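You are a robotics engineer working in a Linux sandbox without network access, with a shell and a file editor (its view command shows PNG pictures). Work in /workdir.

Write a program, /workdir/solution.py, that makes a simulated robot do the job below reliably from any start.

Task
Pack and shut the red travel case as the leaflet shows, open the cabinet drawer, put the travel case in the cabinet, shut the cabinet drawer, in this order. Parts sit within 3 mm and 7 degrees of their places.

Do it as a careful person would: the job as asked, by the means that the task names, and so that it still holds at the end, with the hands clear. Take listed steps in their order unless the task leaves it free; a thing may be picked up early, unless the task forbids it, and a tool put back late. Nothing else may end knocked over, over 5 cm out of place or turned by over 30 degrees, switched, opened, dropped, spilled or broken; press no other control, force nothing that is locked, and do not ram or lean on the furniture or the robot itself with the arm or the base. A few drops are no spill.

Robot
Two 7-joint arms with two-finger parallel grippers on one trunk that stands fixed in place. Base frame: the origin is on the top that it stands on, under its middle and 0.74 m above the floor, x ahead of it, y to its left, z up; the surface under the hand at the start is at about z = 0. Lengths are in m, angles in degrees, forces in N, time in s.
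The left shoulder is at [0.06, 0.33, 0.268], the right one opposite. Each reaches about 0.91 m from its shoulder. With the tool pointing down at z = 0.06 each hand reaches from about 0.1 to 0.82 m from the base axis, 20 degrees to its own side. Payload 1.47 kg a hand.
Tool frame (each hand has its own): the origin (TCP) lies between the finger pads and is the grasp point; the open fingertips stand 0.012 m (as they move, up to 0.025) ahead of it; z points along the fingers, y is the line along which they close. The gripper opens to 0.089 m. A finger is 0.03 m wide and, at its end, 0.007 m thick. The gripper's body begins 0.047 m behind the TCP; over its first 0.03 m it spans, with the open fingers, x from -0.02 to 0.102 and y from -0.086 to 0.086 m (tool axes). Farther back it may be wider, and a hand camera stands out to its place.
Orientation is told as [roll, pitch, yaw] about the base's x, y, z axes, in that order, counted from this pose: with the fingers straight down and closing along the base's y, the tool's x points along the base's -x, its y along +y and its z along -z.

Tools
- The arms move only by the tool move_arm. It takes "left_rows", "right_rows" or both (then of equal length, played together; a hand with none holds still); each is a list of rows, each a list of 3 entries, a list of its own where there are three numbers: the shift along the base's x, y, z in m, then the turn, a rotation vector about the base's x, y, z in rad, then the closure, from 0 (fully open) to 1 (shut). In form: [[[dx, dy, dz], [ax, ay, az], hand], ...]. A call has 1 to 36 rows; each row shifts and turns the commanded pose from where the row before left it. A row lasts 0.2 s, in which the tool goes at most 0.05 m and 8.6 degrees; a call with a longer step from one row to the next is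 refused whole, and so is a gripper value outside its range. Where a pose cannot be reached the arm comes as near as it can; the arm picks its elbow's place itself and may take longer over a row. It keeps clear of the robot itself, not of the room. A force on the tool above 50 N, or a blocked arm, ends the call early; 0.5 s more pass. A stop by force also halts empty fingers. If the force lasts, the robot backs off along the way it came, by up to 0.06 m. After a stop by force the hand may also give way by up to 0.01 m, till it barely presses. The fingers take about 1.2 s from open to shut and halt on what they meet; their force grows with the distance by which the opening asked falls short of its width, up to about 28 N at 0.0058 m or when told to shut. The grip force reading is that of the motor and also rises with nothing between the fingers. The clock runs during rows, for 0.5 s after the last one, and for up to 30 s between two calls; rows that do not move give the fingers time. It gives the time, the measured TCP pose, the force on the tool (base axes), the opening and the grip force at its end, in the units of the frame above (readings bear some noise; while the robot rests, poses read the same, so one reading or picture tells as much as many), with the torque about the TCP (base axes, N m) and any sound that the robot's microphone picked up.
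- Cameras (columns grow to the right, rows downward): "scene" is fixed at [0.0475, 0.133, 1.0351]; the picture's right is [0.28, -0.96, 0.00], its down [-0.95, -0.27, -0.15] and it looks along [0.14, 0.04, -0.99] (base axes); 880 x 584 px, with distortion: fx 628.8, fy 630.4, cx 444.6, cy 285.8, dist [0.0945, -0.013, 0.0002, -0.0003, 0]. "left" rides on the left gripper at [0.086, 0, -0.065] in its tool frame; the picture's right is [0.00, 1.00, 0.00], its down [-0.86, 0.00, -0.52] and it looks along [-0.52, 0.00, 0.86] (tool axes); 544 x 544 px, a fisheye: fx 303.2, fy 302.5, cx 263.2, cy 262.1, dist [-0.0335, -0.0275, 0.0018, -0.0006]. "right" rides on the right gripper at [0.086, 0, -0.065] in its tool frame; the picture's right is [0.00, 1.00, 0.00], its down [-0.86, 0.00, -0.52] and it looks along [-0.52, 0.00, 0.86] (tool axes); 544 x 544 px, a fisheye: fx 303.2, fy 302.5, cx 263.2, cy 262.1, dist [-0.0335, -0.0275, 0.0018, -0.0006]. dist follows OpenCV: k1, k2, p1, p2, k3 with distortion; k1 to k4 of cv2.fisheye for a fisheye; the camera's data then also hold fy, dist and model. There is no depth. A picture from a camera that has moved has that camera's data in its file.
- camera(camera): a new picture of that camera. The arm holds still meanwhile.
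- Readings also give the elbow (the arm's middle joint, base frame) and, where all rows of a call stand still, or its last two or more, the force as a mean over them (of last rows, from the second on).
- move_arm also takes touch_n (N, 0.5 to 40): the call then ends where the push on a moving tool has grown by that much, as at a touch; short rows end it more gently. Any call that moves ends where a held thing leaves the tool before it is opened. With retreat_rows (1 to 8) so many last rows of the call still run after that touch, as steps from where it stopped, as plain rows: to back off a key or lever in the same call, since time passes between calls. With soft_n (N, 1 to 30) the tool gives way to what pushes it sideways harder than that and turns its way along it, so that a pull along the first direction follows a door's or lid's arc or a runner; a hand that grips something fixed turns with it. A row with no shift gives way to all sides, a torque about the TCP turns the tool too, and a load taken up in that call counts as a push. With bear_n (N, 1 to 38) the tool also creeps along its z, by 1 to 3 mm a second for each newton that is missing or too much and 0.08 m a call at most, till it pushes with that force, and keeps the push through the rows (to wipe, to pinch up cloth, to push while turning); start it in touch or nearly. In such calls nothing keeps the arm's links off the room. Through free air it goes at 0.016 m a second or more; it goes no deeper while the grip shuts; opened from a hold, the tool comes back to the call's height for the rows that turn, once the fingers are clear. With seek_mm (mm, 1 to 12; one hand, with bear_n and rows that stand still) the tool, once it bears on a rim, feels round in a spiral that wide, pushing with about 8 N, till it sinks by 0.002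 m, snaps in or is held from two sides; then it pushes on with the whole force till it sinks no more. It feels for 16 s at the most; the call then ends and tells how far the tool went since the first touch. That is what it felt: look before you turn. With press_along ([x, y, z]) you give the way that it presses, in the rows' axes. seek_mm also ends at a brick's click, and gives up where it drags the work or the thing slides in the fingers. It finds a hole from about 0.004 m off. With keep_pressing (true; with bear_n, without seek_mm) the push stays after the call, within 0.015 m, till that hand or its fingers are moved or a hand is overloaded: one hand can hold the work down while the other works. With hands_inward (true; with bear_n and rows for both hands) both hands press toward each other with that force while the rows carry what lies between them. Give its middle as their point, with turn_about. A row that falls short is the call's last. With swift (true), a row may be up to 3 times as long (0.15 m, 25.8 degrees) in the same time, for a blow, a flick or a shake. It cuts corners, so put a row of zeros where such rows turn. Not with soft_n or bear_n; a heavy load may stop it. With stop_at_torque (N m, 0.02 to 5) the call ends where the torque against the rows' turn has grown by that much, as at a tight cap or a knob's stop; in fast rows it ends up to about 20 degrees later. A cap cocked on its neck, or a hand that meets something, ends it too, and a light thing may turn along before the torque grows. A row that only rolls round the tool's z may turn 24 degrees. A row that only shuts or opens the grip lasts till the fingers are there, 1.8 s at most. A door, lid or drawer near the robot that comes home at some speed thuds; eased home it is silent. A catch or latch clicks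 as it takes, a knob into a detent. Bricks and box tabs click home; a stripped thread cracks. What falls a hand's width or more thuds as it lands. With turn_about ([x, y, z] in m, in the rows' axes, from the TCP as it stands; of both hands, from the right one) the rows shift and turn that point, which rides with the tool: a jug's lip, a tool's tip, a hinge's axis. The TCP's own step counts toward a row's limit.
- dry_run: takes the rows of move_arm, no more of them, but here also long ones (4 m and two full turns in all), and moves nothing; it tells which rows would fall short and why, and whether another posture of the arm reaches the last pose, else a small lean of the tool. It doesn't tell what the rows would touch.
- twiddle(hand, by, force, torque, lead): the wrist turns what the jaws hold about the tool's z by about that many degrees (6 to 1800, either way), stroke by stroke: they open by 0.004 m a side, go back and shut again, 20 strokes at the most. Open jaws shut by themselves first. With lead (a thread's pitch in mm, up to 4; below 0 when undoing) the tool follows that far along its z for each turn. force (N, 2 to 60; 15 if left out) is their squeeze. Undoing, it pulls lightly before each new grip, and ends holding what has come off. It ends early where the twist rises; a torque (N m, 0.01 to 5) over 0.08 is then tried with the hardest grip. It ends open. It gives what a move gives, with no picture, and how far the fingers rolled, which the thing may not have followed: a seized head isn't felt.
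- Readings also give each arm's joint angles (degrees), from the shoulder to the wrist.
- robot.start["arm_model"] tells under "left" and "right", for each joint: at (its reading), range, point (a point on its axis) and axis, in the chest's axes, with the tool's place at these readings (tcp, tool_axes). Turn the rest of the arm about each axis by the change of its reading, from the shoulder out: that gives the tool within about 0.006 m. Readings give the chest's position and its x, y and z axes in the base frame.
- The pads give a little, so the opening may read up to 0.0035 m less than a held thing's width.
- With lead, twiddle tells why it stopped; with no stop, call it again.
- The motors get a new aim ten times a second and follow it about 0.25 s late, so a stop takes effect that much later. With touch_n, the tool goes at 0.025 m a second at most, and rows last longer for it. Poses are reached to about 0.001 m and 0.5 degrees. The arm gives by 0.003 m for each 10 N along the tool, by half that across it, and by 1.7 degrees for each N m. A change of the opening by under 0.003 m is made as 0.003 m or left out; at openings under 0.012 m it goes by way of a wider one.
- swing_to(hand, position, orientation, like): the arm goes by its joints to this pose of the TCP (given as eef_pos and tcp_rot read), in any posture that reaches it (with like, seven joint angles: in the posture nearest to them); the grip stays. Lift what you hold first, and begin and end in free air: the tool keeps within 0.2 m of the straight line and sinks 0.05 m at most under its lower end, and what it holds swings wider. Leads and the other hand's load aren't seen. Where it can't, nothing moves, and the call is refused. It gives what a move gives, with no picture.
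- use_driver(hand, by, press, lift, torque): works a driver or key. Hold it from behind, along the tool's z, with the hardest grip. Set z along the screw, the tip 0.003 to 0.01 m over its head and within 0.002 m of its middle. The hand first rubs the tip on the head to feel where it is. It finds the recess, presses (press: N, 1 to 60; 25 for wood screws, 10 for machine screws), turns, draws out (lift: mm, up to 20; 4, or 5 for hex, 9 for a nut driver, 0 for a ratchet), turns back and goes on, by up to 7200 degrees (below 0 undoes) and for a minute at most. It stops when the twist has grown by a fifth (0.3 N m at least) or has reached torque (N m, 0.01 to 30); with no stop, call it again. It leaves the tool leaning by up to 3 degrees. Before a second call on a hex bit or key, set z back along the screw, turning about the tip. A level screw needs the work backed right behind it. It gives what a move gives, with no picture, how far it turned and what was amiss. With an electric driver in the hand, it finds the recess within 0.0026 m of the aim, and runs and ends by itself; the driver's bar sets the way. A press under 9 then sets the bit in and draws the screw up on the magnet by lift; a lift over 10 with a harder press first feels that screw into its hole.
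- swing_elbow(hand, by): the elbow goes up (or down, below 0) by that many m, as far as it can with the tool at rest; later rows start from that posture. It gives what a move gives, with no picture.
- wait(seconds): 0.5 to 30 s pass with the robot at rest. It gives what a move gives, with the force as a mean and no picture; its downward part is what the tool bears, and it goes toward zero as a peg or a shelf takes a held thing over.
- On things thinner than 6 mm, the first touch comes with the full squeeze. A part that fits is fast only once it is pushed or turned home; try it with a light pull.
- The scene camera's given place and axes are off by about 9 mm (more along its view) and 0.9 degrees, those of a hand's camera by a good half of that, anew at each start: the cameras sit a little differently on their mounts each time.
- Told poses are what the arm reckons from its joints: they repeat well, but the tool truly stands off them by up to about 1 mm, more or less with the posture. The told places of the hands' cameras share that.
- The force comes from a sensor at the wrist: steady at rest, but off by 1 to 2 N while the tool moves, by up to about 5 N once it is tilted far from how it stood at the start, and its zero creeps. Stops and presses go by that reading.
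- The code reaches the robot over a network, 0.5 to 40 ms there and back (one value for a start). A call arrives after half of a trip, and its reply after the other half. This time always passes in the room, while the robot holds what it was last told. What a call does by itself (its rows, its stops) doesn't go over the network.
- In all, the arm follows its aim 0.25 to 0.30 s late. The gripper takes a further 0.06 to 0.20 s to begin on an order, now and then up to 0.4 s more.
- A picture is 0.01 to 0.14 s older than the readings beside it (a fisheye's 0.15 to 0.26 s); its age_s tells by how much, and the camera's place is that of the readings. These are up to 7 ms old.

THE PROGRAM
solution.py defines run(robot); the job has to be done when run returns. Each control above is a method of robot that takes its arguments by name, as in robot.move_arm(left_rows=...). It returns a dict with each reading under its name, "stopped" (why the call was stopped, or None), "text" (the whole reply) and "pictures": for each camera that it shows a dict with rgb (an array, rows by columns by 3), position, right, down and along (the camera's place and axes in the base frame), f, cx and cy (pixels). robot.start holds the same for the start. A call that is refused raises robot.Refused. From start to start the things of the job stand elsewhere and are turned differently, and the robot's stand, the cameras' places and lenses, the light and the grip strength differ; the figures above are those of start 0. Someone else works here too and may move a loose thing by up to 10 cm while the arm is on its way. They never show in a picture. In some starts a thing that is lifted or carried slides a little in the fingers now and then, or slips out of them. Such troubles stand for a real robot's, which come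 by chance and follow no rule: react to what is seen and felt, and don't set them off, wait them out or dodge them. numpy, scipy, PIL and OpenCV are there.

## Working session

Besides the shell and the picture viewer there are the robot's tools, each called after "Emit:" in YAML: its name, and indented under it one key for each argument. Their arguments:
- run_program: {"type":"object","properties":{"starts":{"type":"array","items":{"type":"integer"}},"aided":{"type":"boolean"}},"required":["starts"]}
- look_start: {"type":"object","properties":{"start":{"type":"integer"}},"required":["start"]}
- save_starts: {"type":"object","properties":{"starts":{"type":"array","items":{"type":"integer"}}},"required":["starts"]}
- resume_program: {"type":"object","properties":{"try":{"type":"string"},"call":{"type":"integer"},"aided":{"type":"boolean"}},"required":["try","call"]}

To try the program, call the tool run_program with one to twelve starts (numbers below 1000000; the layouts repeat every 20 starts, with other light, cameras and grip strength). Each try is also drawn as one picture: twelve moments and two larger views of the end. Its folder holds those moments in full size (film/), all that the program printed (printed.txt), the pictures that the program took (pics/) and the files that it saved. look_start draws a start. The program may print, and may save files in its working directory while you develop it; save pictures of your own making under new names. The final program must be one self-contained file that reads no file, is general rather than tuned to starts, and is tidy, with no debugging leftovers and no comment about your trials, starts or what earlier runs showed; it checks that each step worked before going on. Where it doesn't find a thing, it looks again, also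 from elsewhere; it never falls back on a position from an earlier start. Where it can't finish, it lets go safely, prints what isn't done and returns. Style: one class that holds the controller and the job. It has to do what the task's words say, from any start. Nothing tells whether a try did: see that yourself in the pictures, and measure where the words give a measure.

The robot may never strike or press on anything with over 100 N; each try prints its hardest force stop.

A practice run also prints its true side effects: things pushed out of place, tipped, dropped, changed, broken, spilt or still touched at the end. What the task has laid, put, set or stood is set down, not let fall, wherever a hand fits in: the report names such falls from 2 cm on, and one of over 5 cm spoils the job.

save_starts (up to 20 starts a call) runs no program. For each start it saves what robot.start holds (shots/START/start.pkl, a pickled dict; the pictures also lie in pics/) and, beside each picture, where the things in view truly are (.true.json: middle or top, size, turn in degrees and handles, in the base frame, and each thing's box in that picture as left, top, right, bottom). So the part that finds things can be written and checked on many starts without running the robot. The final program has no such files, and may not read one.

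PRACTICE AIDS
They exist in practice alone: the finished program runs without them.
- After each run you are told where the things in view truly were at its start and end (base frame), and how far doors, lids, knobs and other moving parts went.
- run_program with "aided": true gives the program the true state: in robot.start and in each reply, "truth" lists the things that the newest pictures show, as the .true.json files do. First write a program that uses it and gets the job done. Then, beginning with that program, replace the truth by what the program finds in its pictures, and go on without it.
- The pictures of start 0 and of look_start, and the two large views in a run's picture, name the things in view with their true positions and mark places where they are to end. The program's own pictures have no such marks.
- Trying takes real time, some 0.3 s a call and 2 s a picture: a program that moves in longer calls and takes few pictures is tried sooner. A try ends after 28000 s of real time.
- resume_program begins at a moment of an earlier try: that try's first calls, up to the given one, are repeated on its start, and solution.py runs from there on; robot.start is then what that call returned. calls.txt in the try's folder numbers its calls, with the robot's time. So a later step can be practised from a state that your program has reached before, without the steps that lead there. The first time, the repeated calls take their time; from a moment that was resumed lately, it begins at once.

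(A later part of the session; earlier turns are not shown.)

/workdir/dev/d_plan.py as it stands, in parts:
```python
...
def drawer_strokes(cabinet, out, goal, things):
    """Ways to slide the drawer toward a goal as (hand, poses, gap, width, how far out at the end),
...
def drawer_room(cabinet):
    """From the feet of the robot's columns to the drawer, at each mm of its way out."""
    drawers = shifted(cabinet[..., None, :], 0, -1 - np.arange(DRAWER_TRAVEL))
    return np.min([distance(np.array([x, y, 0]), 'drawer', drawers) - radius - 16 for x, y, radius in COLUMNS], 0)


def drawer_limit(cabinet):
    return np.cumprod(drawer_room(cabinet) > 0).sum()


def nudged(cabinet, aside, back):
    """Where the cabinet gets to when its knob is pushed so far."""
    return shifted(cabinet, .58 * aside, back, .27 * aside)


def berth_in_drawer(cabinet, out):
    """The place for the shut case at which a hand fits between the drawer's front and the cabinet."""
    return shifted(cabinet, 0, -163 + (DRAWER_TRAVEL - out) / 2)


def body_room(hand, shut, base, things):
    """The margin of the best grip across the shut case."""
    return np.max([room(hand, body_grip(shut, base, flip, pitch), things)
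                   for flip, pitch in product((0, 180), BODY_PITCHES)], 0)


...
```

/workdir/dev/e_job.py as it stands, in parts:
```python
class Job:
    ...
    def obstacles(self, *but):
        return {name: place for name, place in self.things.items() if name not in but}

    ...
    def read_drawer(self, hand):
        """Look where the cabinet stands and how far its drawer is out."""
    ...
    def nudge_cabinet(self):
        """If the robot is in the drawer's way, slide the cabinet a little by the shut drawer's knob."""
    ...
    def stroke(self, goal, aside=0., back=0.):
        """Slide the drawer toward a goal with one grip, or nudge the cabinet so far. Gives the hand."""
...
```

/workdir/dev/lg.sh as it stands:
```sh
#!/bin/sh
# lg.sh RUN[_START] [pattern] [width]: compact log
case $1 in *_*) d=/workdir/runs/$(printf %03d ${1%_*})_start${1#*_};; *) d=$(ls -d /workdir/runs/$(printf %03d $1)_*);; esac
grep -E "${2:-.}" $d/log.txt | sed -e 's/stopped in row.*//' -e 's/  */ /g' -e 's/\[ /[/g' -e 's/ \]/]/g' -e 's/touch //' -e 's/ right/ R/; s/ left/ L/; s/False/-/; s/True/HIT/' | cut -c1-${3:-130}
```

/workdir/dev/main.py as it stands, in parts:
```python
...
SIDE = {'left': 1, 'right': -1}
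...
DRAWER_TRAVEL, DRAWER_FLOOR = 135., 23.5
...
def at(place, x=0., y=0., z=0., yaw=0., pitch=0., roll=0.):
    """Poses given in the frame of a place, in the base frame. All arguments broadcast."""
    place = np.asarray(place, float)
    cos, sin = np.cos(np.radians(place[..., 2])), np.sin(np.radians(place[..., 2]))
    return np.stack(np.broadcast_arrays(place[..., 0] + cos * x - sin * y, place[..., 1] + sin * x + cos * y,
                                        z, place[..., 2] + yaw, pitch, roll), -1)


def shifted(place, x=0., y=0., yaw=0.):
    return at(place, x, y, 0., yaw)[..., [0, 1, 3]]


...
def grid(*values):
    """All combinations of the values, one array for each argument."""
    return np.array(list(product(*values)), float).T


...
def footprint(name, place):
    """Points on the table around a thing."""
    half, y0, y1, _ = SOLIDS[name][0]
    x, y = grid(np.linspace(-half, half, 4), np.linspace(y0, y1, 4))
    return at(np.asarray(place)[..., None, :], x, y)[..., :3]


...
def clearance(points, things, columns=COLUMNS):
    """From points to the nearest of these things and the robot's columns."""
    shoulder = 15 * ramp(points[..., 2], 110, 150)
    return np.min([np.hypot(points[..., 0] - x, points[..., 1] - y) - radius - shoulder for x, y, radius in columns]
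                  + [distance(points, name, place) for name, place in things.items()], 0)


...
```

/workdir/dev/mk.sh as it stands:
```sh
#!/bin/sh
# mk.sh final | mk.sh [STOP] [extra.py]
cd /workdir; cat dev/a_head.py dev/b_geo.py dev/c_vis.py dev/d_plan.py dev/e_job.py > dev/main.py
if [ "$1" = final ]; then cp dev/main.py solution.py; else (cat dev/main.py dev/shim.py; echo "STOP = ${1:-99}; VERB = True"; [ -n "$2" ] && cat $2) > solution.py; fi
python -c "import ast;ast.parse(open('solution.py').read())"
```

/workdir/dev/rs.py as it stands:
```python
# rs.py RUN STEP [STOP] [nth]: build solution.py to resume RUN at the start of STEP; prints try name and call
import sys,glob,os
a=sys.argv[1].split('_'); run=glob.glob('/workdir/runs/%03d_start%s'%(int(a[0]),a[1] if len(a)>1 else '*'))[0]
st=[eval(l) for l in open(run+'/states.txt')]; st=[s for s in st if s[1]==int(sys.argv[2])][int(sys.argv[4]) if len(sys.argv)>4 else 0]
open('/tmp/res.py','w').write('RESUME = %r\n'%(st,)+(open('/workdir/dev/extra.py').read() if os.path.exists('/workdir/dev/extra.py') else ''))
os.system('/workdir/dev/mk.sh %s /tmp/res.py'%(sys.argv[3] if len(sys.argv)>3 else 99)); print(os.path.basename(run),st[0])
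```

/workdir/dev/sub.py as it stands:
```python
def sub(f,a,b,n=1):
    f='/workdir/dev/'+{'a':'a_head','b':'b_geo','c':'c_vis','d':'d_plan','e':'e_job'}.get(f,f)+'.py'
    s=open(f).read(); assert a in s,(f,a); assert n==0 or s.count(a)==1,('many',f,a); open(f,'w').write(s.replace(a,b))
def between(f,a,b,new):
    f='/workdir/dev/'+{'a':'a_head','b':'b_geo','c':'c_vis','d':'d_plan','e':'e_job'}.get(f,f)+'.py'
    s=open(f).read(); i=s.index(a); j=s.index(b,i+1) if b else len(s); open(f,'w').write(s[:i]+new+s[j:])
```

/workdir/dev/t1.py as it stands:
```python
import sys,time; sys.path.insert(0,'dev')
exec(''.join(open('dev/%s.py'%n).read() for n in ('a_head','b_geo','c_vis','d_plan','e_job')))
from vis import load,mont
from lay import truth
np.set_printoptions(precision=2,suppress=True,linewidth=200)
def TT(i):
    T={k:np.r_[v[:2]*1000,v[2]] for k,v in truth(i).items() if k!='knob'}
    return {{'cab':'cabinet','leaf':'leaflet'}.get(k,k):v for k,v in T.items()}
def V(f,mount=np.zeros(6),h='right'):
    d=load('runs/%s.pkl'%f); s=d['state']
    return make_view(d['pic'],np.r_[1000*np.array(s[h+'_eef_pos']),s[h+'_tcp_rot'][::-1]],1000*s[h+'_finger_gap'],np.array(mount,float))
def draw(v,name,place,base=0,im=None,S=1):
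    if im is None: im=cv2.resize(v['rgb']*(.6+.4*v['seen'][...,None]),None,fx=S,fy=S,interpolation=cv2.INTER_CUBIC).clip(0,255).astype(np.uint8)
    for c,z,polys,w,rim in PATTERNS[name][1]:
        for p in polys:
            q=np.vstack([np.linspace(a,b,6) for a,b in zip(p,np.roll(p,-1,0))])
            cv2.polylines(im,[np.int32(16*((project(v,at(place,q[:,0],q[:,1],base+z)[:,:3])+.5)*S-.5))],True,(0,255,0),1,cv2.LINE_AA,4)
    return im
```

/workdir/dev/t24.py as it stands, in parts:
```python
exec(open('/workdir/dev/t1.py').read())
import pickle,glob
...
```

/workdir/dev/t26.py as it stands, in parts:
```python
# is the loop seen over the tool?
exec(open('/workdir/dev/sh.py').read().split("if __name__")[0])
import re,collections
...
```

```bash
cd /workdir && python - <<'E'
exec(open('/workdir/dev/t1.py').read().replace("'dev","'/workdir/dev"))
aside, back = grid(range(-44, 45, 4), range(0, 45, 4))
for w in (10,5):
 for i in (1,7,16):
    T=TT(i); c=T['cabinet']
    places = nudged(c, aside, back); home=shifted(c,0,-110)
    moved = np.linalg.norm((shifted(places, 0, -110) - home)[:, :2], axis=1)
    br=np.array([body_room(h,berth_in_drawer(places,135),DRAWER_FLOOR,{}) for h in SIDE])
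    worth = np.minimum(drawer_room(places).min(-1), 8) - np.hypot(aside, back) / 15 + br.max(0)/w
    b = np.argmax(worth - 100 * ((moved > 45)))
    print(i,'%.1f'%drawer_room(c).min(),drawer_limit(c),aside[b],back[b],'%.1f'%drawer_room(places[b]).min(),places[b],berth_in_drawer(places[b],135),br[:,b], [ (s[0],s[3],s[4]) for s in drawer_strokes(places[b],0,135,{'cabinet':places[b]})[:3]])
E
```

```text
1 -21.1 113 8.0 44.0 19.1 [400.18 259.3  -78.84] [240.27 227.75 -78.84] [37.27 63.41] [('left', 22, np.float64(135.0)), ('left', 22, np.float64(135.0)), ('left', 22, np.float64(135.0))]
7 -30.3 104 36.0 20.0 9.4 [383.47 273.32 -62.28] [239.18 197.5  -62.28] [18.91 74.89] [('left', 22, np.float64(135.0)), ('left', 22, np.float64(135.0)), ('left', 22, np.float64(135.0))]
16 -43.0 90 40.0 8.0 6.6 [361.12 265.67 -60.2 ] [219.67 184.66 -60.2 ] [ 8.05 71.65] [('left', 22, np.float64(135.0)), ('left', 22, np.float64(122.72727272727273)), ('left', 22, np.float64(122.72727272727273))]
1 -21.1 113 8.0 44.0 19.1 [400.18 259.3  -78.84] [240.27 227.75 -78.84] [37.27 63.41] [('left', 22, np.float64(135.0)), ('left', 22, np.float64(135.0)), ('left', 22, np.float64(135.0))]
7 -30.3 104 36.0 20.0 9.4 [383.47 273.32 -62.28] [239.18 197.5  -62.28] [18.91 74.89] [('left', 22, np.float64(135.0)), ('left', 22, np.float64(135.0)), ('left', 22, np.float64(135.0))]
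16 -43.0 90 40.0 8.0 6.6 [361.12 265.67 -60.2 ] [219.67 184.66 -60.2 ] [ 8.05 71.65] [('left', 22, np.float64(135.0)), ('left', 22, np.float64(122.72727272727273)), ('left', 22, np.float64(122.72727272727273))]
```

```bash
cd /workdir && python - <<'E'
exec(open('dev/sub.py').read())
between('e','    def nudge_cabinet','    def clear_drawers_way','''    def nudge_cabinet(self):
        """If the robot is in the drawer's way, slide the cabinet a little by the shut drawer's knob."""
        aside, back = grid(range(-44, 45, 4), range(0, 41, 4))
        home = self.homes.setdefault('cabinet', self.things['cabinet'])
        for _ in range(2):
            cabinet = self.things['cabinet']
            places = nudged(cabinet, aside, back)
            middle, knob = (np.linalg.norm((at(places, 0, y) - at(home, 0, y))[:, :2], axis=1) for y in (0, -110))
            free = clearance(footprint('cabinet', places), self.obstacles('cabinet', 'drawer'), ()).min(-1)
            reaching = [body_room(hand, berth_in_drawer(places, DRAWER_TRAVEL), DRAWER_FLOOR, {}) for hand in SIDE]
            worth = np.minimum(drawer_room(places).min(-1), 8) + np.minimum(np.max(reaching, 0), 50) / 8
            best = np.argmax(worth - np.hypot(aside, back) / 15 - 100 * ((middle > 38) | (knob > 47) | (free < 5)))
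            if drawer_room(cabinet).min() < 3 and (aside[best] or back[best]):
                self.read_drawer(self.stroke(0, aside[best], back[best]))

''')
E
python dev/rs.py 96_156 13
```

```text
096_start156 630
```

Emit:
resume_program:
  try: "096_start156"
  call: 630
  aided: true

```text
start 156: the program ran to its end; ended at 1194 s after 154 calls; force stops 0; side effects: none; picture: runs/097_start156/film.png
truly, at the start (base frame, m): travel case middle [0.315, -0.022, 0.007], turned -14.0 degrees; knurled cuticle pusher middle [0.183, -0.248, 0.02], turned -58.0 degrees; brass ear pick middle [0.264, -0.197, 0.02], turned -58.0 degrees; pocket nail file middle [0.21, -0.231, 0.02], turned -58.0 degrees; fingernail clipper middle [0.155, -0.264, 0.021], turned -58.0 degrees; slant tweezers middle [0.291, -0.18, 0.021], turned -58.0 degrees; toenail clipper middle [0.237, -0.214, 0.022], turned -58.0 degrees; cabinet drawer middle [0.319, 0.276, 0.034], slid to 0.0 (shut 0.0, open 0.135); manicure leaflet middle [0.583, -0.108, 0.133], turned -88.0 degrees; knurled cuticle pusher elastic middle [0.311, 0.055, 0.009], slid to -0.0 (shut 0.0, open 0.004); one drawer cabinet middle [0.346, 0.285, 0.046], turned -71.0 degrees; brass ear pick elastic middle [0.308, 0.039, 0.009], slid to -0.0 (shut 0.0, open 0.004); travel case lid middle [0.329, 0.034, 0.004], turned to 180.0 degrees (shut 0.0, open 180.0); pocket nail file elastic middle [0.304, 0.023, 0.009], slid to -0.0 (shut 0.0, open 0.004); tool rest middle [0.223, -0.222, 0.009], turned -58.0 degrees; fingernail clipper elastic middle [0.298, -0.001, 0.007], slid to -0.0 (shut 0.0, open 0.004)
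truly, at the end (base frame, m): cabinet drawer middle [0.345, 0.257, 0.034], slid to -0.0 (shut 0.0, open 0.135)
truly, parts that move: cabinet drawer slides from 0 (shut) to 135 (open) mm: 0 at the start, 0 to 135 on the way, -0 at the end; knurled cuticle pusher elastic slides from 0 (shut) to 4 (open) mm: -0 at the start, -0 to 0.3 on the way, 0.3 at the end; brass ear pick elastic slides from 0 (shut) to 4 (open) mm: -0 at the start, -0 to 0.3 on the way, 0.3 at the end; travel case lid turns from 0 (shut) to 180 (open) degrees: 180 at the start, -0 to 181 on the way, -0 at the end; pocket nail file elastic slides from 0 (shut) to 4 (open) mm: -0 at the start, -0 to 0.3 on the way, 0.3 at the end; fingernail clipper elastic slides from 0 (shut) to 4 (open) mm: -0 at the start, -0 to 0.6 on the way, 0.4 at the end; slant tweezers elastic slides from 0 (shut) to 4 (open) mm: -0 at the start, -0 to 0.5 on the way, 0.4 at the end; toenail clipper elastic slides from 0 (shut) to 4 (open) mm: -0 at the start, -0 to 0.6 on the way, 0.5 at the end
Done.
```

```bash
cd /workdir && dev/lg.sh 97 '== 1[3-7]|fit.*cabinet|match drawer|HIT|True|FAIL|stroke|closed|MOVED (dr|cab)|^[a-z]' 110 | grep -v '0\.[01][0-9]$'; python dev/rs.py 96_147 13
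```

```text
== 13 clear the drawer's way call 630 t=934 real 0
 fit shut cabinet (array([345.3, 284. , -71.3]), 48)
 closed R [230.4 245.9 56.7 -161.5 10.1 -0.2] gap 21.6 grip 27.7 F [0. -1.2 1.5] j [36 45 48 98 -53 54 89]
 stroke R
 MOVED drawc [18 -23 0] 0; cabio [17 -19 0] 9
 fit shut cabinet (array([360.9, 267.9, -62.]), 60)
 closed R [253. 208.5 54.1 -152.1 25. -0.2] gap 21.6 grip 28.1 F [1.1 -4.4 1.] j [59 27 14 116 -55 28 90]
 stroke R
 MOVED drawc [8 4 0] 0; cabio [8 4 0] 0
 fit shut cabinet (array([369.1, 272.1, -61.7]), 60)
== 14 open the drawer call 690 t=1009 real 56
 fit shut cabinet (array([368.6, 268.9, -62.1]), 55)
 closed L [264. 208.6 54.5 -151.9 10. -19.9] gap 21.9 grip 28.0 F [-1.1 0.3 0.9] j [6 -15 38 162 -8 45 79]
 L HIT [144.5 145.4 54.1 -152.3 10. -19.8] off [1. 0.5 -1.] F [-0.5 -0.2 0.7] gap 21.6 
 stroke L
 MOVED drawc [-119 -63 0] 0
 fit cabinet (array([365.3, 267. , -62.1]), 41)
 match drawer [167.1 169. -62.1] d [-6. -55. 0.] 0.74
== 15 put the case in the drawer call 710 t=1046 real 76
 fit cabinet (array([365.3, 269.9, -61.7]), 38)
 match drawer [168.3 170.7 -61.7] d [-6. -54.5 0.] 0.85
 closed R [353.2 -163.5 30.5 -122.3 -0.1 0.4] gap 55.9 grip 27.5 F [0.2 -0.8 1.] j [49 0 -19 156 0 23 -27]
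 R HIT [223.1 192.5 54.2 -61.8 -0.1 0.2] off [0.3 -0.7 2.7] F [0.2 -0.4 0.7] gap 55.9 
== 16 shut the drawer call 737 t=1093 real 107
 fit cabinet (array([365.2, 267. , -62.2]), 44)
 match drawer [167.3 169.6 -62.2] d [-6. -54.5 0.] 0.74
 closed L [144.4 145.5 55.9 -152.3 10. -19.6] gap 21.9 grip 27.5 F [0. -1.4 0.5] j [14 -29 63 162 23 56 81]
 L HIT [263.4 209. 55.9 -152.8 9.8 -19.7] off [-1.1 -0.3 0.8] F [-0.8 -0.2 0.7] gap 21.6 
 stroke L
 fit shut cabinet (array([368. , 269.2, -62.3]), 53)
== 17 tidy up call 761 t=1139 real 134
 closed R [388.7 -346. 32.5 -148. 0. 0.1] gap 40.0 grip 27.8 F [-1. 0.3 4.6] j [31 -1 -34 157 -2 23 -32]
096_start147 852
```

Emit:
resume_program:
  try: "096_start147"
  call: 852
  aided: true

```text
start 147: the program ran to its end; ended at 1624 s after 155 calls; force stops 0; side effects: none; picture: runs/098_start147/film.png
truly, at the start (base frame, m): travel case middle [0.251, -0.046, 0.007], turned 84.0 degrees; knurled cuticle pusher middle [0.113, -0.184, 0.02], turned -89.0 degrees; brass ear pick middle [0.209, -0.183, 0.02], turned -89.0 degrees; pocket nail file middle [0.145, -0.184, 0.02], turned -89.0 degrees; fingernail clipper middle [0.081, -0.185, 0.021], turned -89.0 degrees; slant tweezers middle [0.241, -0.182, 0.021], turned -89.0 degrees; toenail clipper middle [0.177, -0.183, 0.022], turned -89.0 degrees; cabinet drawer middle [0.331, 0.279, 0.034], slid to 0.0 (shut 0.0, open 0.135); manicure leaflet middle [0.542, -0.181, 0.133], turned -81.0 degrees; one drawer cabinet middle [0.358, 0.287, 0.046], turned -72.0 degrees; toenail clipper elastic middle [0.264, -0.069, 0.008], slid to -0.0 (shut 0.0, open 0.004); slant tweezers elastic middle [0.248, -0.068, 0.007], slid to -0.0 (shut 0.0, open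 0.004); fingernail clipper elastic middle [0.232, -0.066, 0.007], slid to -0.0 (shut 0.0, open 0.004); pocket nail file elastic middle [0.207, -0.064, 0.009], slid to -0.0 (shut 0.0, open 0.004); brass ear pick elastic middle [0.191, -0.062, 0.009], slid to -0.0 (shut 0.0, open 0.004); travel case lid middle [0.193, -0.04, 0.004], turned to 180.0 degrees (shut 0.0, open 180.0)
truly, at the end (base frame, m): cabinet drawer middle [0.354, 0.26, 0.034], slid to 0.0 (shut 0.0, open 0.135)
truly, parts that move: cabinet drawer slides from 0 (shut) to 135 (open) mm: 0 at the start, 0 to 135 on the way, 0 at the end; toenail clipper elastic slides from 0 (shut) to 4 (open) mm: -0 at the start, -0 to 0.4 on the way, 0.3 at the end; slant tweezers elastic slides from 0 (shut) to 4 (open) mm: -0 at the start, -0 to 0.5 on the way, 0.4 at the end; fingernail clipper elastic slides from 0 (shut) to 4 (open) mm: -0 at the start, -0 to 0.5 on the way, 0.4 at the end; pocket nail file elastic slides from 0 (shut) to 4 (open) mm: -0 at the start, -0 to 0.3 on the way, 0.3 at the end; brass ear pick elastic slides from 0 (shut) to 4 (open) mm: -0 at the start, -0 to 0.3 on the way, 0.3 at the end; travel case lid turns from 0 (shut) to 180 (open) degrees: 180 at the start, -0 to 181 on the way, -0 at the end; knurled cuticle pusher elastic slides from 0 (shut) to 4 (open) mm: -0 at the start, -0 to 0.3 on the way, 0.3 at the end
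Done.
```

```bash
cd /workdir && dev/lg.sh 98 '== 1[3-7]|fit.*cabinet|match drawer|HIT|True|FAIL|stroke|closed|MOVED (dr|cab)|^[a-z]' 110 | grep -v '0\.[01][0-9]$'; python dev/rs.py 96_141 13
```

```text
== 13 clear the drawer's way call 852 t=1331 real 0
 fit shut cabinet (array([356.4, 287.9, -72.2]), 57)
 closed R [242.3 250.5 55.7 -162.4 10.1 0.2] gap 21.6 grip 27.6 F [0.9 -4.5 0.9] j [53 38 25 97 -34 46 79]
 stroke R
 MOVED drawc [16 -24 0] 0; cabio [15 -19 0] 9
 fit shut cabinet (array([372.1, 267. , -63.2]), 60)
 closed R [262.2 212.2 55.2 27.1 -24.9 0.3] gap 22.1 grip 27.8 F [0.5 1.1 -1.5] j [37 34 39 113 -69 39 -83]
 stroke R
 MOVED drawc [7 4 0] 0; cabio [7 4 0] 0
 fit shut cabinet (array([379.5, 270.4, -63.3]), 45)
== 14 open the drawer call 908 t=1413 real 56
 fit shut cabinet (array([377.9, 272.3, -63.1]), 60)
 closed L [273.7 213.8 55. 26.8 -9.8 20.1] gap 22.1 grip 28.3 F [2.2 -3.5 0.5] j [59 -12 -19 161 -27 49 -89]
 stroke L
 MOVED drawc [-120 -60 0] 0
 fit cabinet (array([375.1, 270.9, -63.1]), 30)
 match drawer [180.1 166.8 -63.1] d [4.5 -55. 0.] 0.86
== 15 put the case in the drawer call 930 t=1460 real 79
 fit cabinet (array([375.5, 269.3, -63.4]), 41)
 match drawer [180.6 165. -63.4] d [6. -55. 0.] 0.86
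 closed R [200.5 -66.1 29.8 -150. -0.2 0.1] gap 56.1 grip 26.9 F [-1.2 -0.2 -0.6] j [43 -6 19 163 5 22 28]
 R HIT [230.5 196.7 53.3 -63.4 0.2 0.1] off [-0.1 -0. 1.8] F [-0.8 -0.8 -2.1] gap 56.1 
== 16 shut the drawer call 957 t=1511 real 113
 fit cabinet (array([375.5, 270.8, -64.2]), 44)
 match drawer [175.2 177.3 -64.2] d [-3. -55. 0.] 0.77
 closed L [151.1 154.6 55. 25.7 -9.7 20.] gap 21.6 grip 27.6 F [1.7 -4.8 0.6] j [88 -16 -19 164 -15 53 -70]
 L HIT [271.8 214.5 54.9 25.3 -9.6 20.3] off [-1.1 -2.1 -0.2] F [-0.8 -1.4 0.4] gap 21.6 
 stroke L
 fit shut cabinet (array([378.1, 272.9, -63.6]), 34)
== 17 tidy up call 977 t=1560 real 141
 closed R [351.5 -92.6 32.1 -118.7 0.3 0.] gap 39.9 grip 28.0 F [-0.9 -0.7 -0.9] j [74 6 -34 148 9 25 -28]
096_start141 835
```

Emit:
resume_program:
  try: "096_start141"
  call: 835
  aided: true

```text
start 141: the program ran to its end; ended at 1456 s after 149 calls; force stops 0; side effects: none; picture: runs/099_start141/film.png
truly, at the start (base frame, m): travel case middle [0.329, -0.061, 0.007], turned -35.0 degrees; knurled cuticle pusher middle [0.241, -0.252, 0.02], turned -59.0 degrees; brass ear pick middle [0.323, -0.203, 0.02], turned -59.0 degrees; pocket nail file middle [0.268, -0.235, 0.02], turned -59.0 degrees; fingernail clipper middle [0.213, -0.268, 0.021], turned -59.0 degrees; slant tweezers middle [0.351, -0.186, 0.021], turned -59.0 degrees; toenail clipper middle [0.296, -0.219, 0.022], turned -59.0 degrees; cabinet drawer middle [0.328, 0.252, 0.034], slid to 0.0 (shut 0.0, open 0.135); manicure leaflet middle [0.589, -0.24, 0.133], turned -81.0 degrees; tool rest middle [0.282, -0.227, 0.009], turned -59.0 degrees; toenail clipper elastic middle [0.302, -0.061, 0.008], slid to -0.0 (shut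 0.0, open 0.004); slant tweezers elastic middle [0.311, -0.047, 0.007], slid to -0.0 (shut 0.0, open 0.004); fingernail clipper elastic middle [0.32, -0.034, 0.007], slid to -0.0 (shut 0.0, open 0.004); travel case lid middle [0.361, -0.013, 0.004], turned to 180.0 degrees (shut 0.0, open 180.0); pocket nail file elastic middle [0.334, -0.014, 0.009], slid to -0.0 (shut 0.0, open 0.004); brass ear pick elastic middle [0.343, -0.001, 0.009], slid to -0.0 (shut 0.0, open 0.004)
truly, at the end (base frame, m): cabinet drawer middle [0.36, 0.255, 0.034], slid to 0.0 (shut 0.0, open 0.135)
truly, parts that move: cabinet drawer slides from 0 (shut) to 135 (open) mm: 0 at the start, 0 to 135 on the way, 0 at the end; toenail clipper elastic slides from 0 (shut) to 4 (open) mm: -0 at the start, -0 to 0.4 on the way, 0.3 at the end; slant tweezers elastic slides from 0 (shut) to 4 (open) mm: -0 at the start, -0 to 0.4 on the way, 0.4 at the end; fingernail clipper elastic slides from 0 (shut) to 4 (open) mm: -0 at the start, -0 to 0.4 on the way, 0.3 at the end; travel case lid turns from 0 (shut) to 180 (open) degrees: 180 at the start, -0 to 181 on the way, -0 at the end; pocket nail file elastic slides from 0 (shut) to 4 (open) mm: -0 at the start, -0 to 0.3 on the way, 0.3 at the end; brass ear pick elastic slides from 0 (shut) to 4 (open) mm: -0 at the start, -0 to 0.3 on the way, 0.3 at the end; knurled cuticle pusher elastic slides from 0 (shut) to 4 (open) mm: -0 at the start, -0 to 0.3 on the way, 0.3 at the end
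Done.
```

```bash
cd /workdir && dev/lg.sh 99 '== 1[3-7]|fit.*cabinet|match drawer|HIT|True|FAIL|stroke|closed|MOVED (dr|cab)|^[a-z]' 110 | grep -v '0\.[01][0-9]$'
```

```text
== 13 clear the drawer's way call 835 t=1203 real 0
 fit shut cabinet (array([356.4, 256.8, -81.2]), 47)
 closed R [237.9 238.4 56.4 -171. 9.7 0.2] gap 21.6 grip 28.0 F [-1.7 0. -0.7] j [60 35 17 100 -26 45 84]
 stroke R
 MOVED drawc [23 2 0] 0; cabio [24 2 0] 1
 fit shut cabinet (array([376.9, 257.4, -80.2]), 54)
 closed R [258.2 237.9 56.5 -170.2 9.8 0.3] gap 21.6 grip 27.8 F [-3.4 0.5 0.1] j [59 35 16 99 -26 45 81]
 stroke R
 MOVED drawc [9 1 0] 0; cabio [9 1 0] 0
 fit shut cabinet (array([385.5, 259. , -80.]), 52)
== 14 open the drawer call 889 t=1272 real 52
 fit shut cabinet (array([387.2, 260.2, -80.2]), 53)
 closed L [270. 235.3 54.3 9.5 -10.1 19.9] gap 22.1 grip 27.2 F [1. 0.1 0.1] j [61 -20 -24 168 -40 47 -97]
 L HIT [137. 212.5 54.2 9.3 -10.2 19.7] off [2.3 0.1 -0.9] F [2.1 -0.4 -0.1] gap 22.1 
 stroke L
 MOVED drawc [-133 -23 0] 0
 fit cabinet (array([384.7, 259. , -80.1]), 27)
 match drawer [167.4 215.2 -80.1] d [6. -55.5 0.] 0.83
== 15 put the case in the drawer call 909 t=1314 real 74
 fit cabinet (array([381.5, 258.6, -79.9]), 41)
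 match drawer [165. 213.9 -79.9] d [6. -55. 0.] 0.83
 closed R [353.7 -1.7 29.7 -137.2 -0.2 0.] gap 55.9 grip 26.6 F [-1.4 0.2 -0.4] j [52 15 -3 134 2 29 3]
 R HIT [222.2 231.5 55.5 -80.2 0.1 -0.1] off [0.1 1.3 4.] F [-1.5 0. -0.6] gap 55.9 
== 16 shut the drawer call 941 t=1367 real 110
 fit cabinet (array([384.3, 259.3, -80.3]), 41)
 match drawer [167.4 216.3 -80.3] d [6. -55. 0.] 0.83
 closed L [136.1 212.3 55.3 9.7 -10. 20.] gap 22.1 grip 27.8 F [1. -2. -0.5] j [62 -35 15 178 -3 55 -92]
 L HIT [269.4 235. 55.2 9.2 -9.8 20.1] off [-1.3 -0.8 0.1] F [-0.3 -0.9 0.2] gap 22.1 ['heard: thud'] 
 stroke L
 fit shut cabinet (array([388. , 259.9, -80.2]), 34)
== 17 tidy up call 961 t=1412 real 136
 closed R [386.1 -166.4 32.2 -129.1 -0.2 0.1] gap 40.0 grip 27.8 F [-2.2 -0.5 2.4] j [21 4 4 150 -1 25 -23]
```

```bash
cd /workdir; dev/mk.sh final && awk 'length>119 {print FILENAME": "FNR": "length}' solution.py; wc solution.py; python -m pyflakes solution.py 2>&1 | head; python - <<'E'
import ast,re,collections
s=open('/workdir/solution.py').read(); t=ast.parse(s)
names=[n.name for n in ast.walk(t) if isinstance(n,ast.FunctionDef)]+[x.id for n in t.body if isinstance(n,ast.Assign) for a in n.targets for x in ast.walk(a) if isinstance(x,ast.Name)]+[(a.asname or a.name) for n in t.body if isinstance(n,(ast.Import,ast.ImportFrom)) for a in n.names]
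print([n for n in names if len(re.findall(r'\b'+n+r'\b',s))<2])
E
```

```text
 1771 11680 94420 solution.py
python3.13: No module named pyflakes
['__init__']
```

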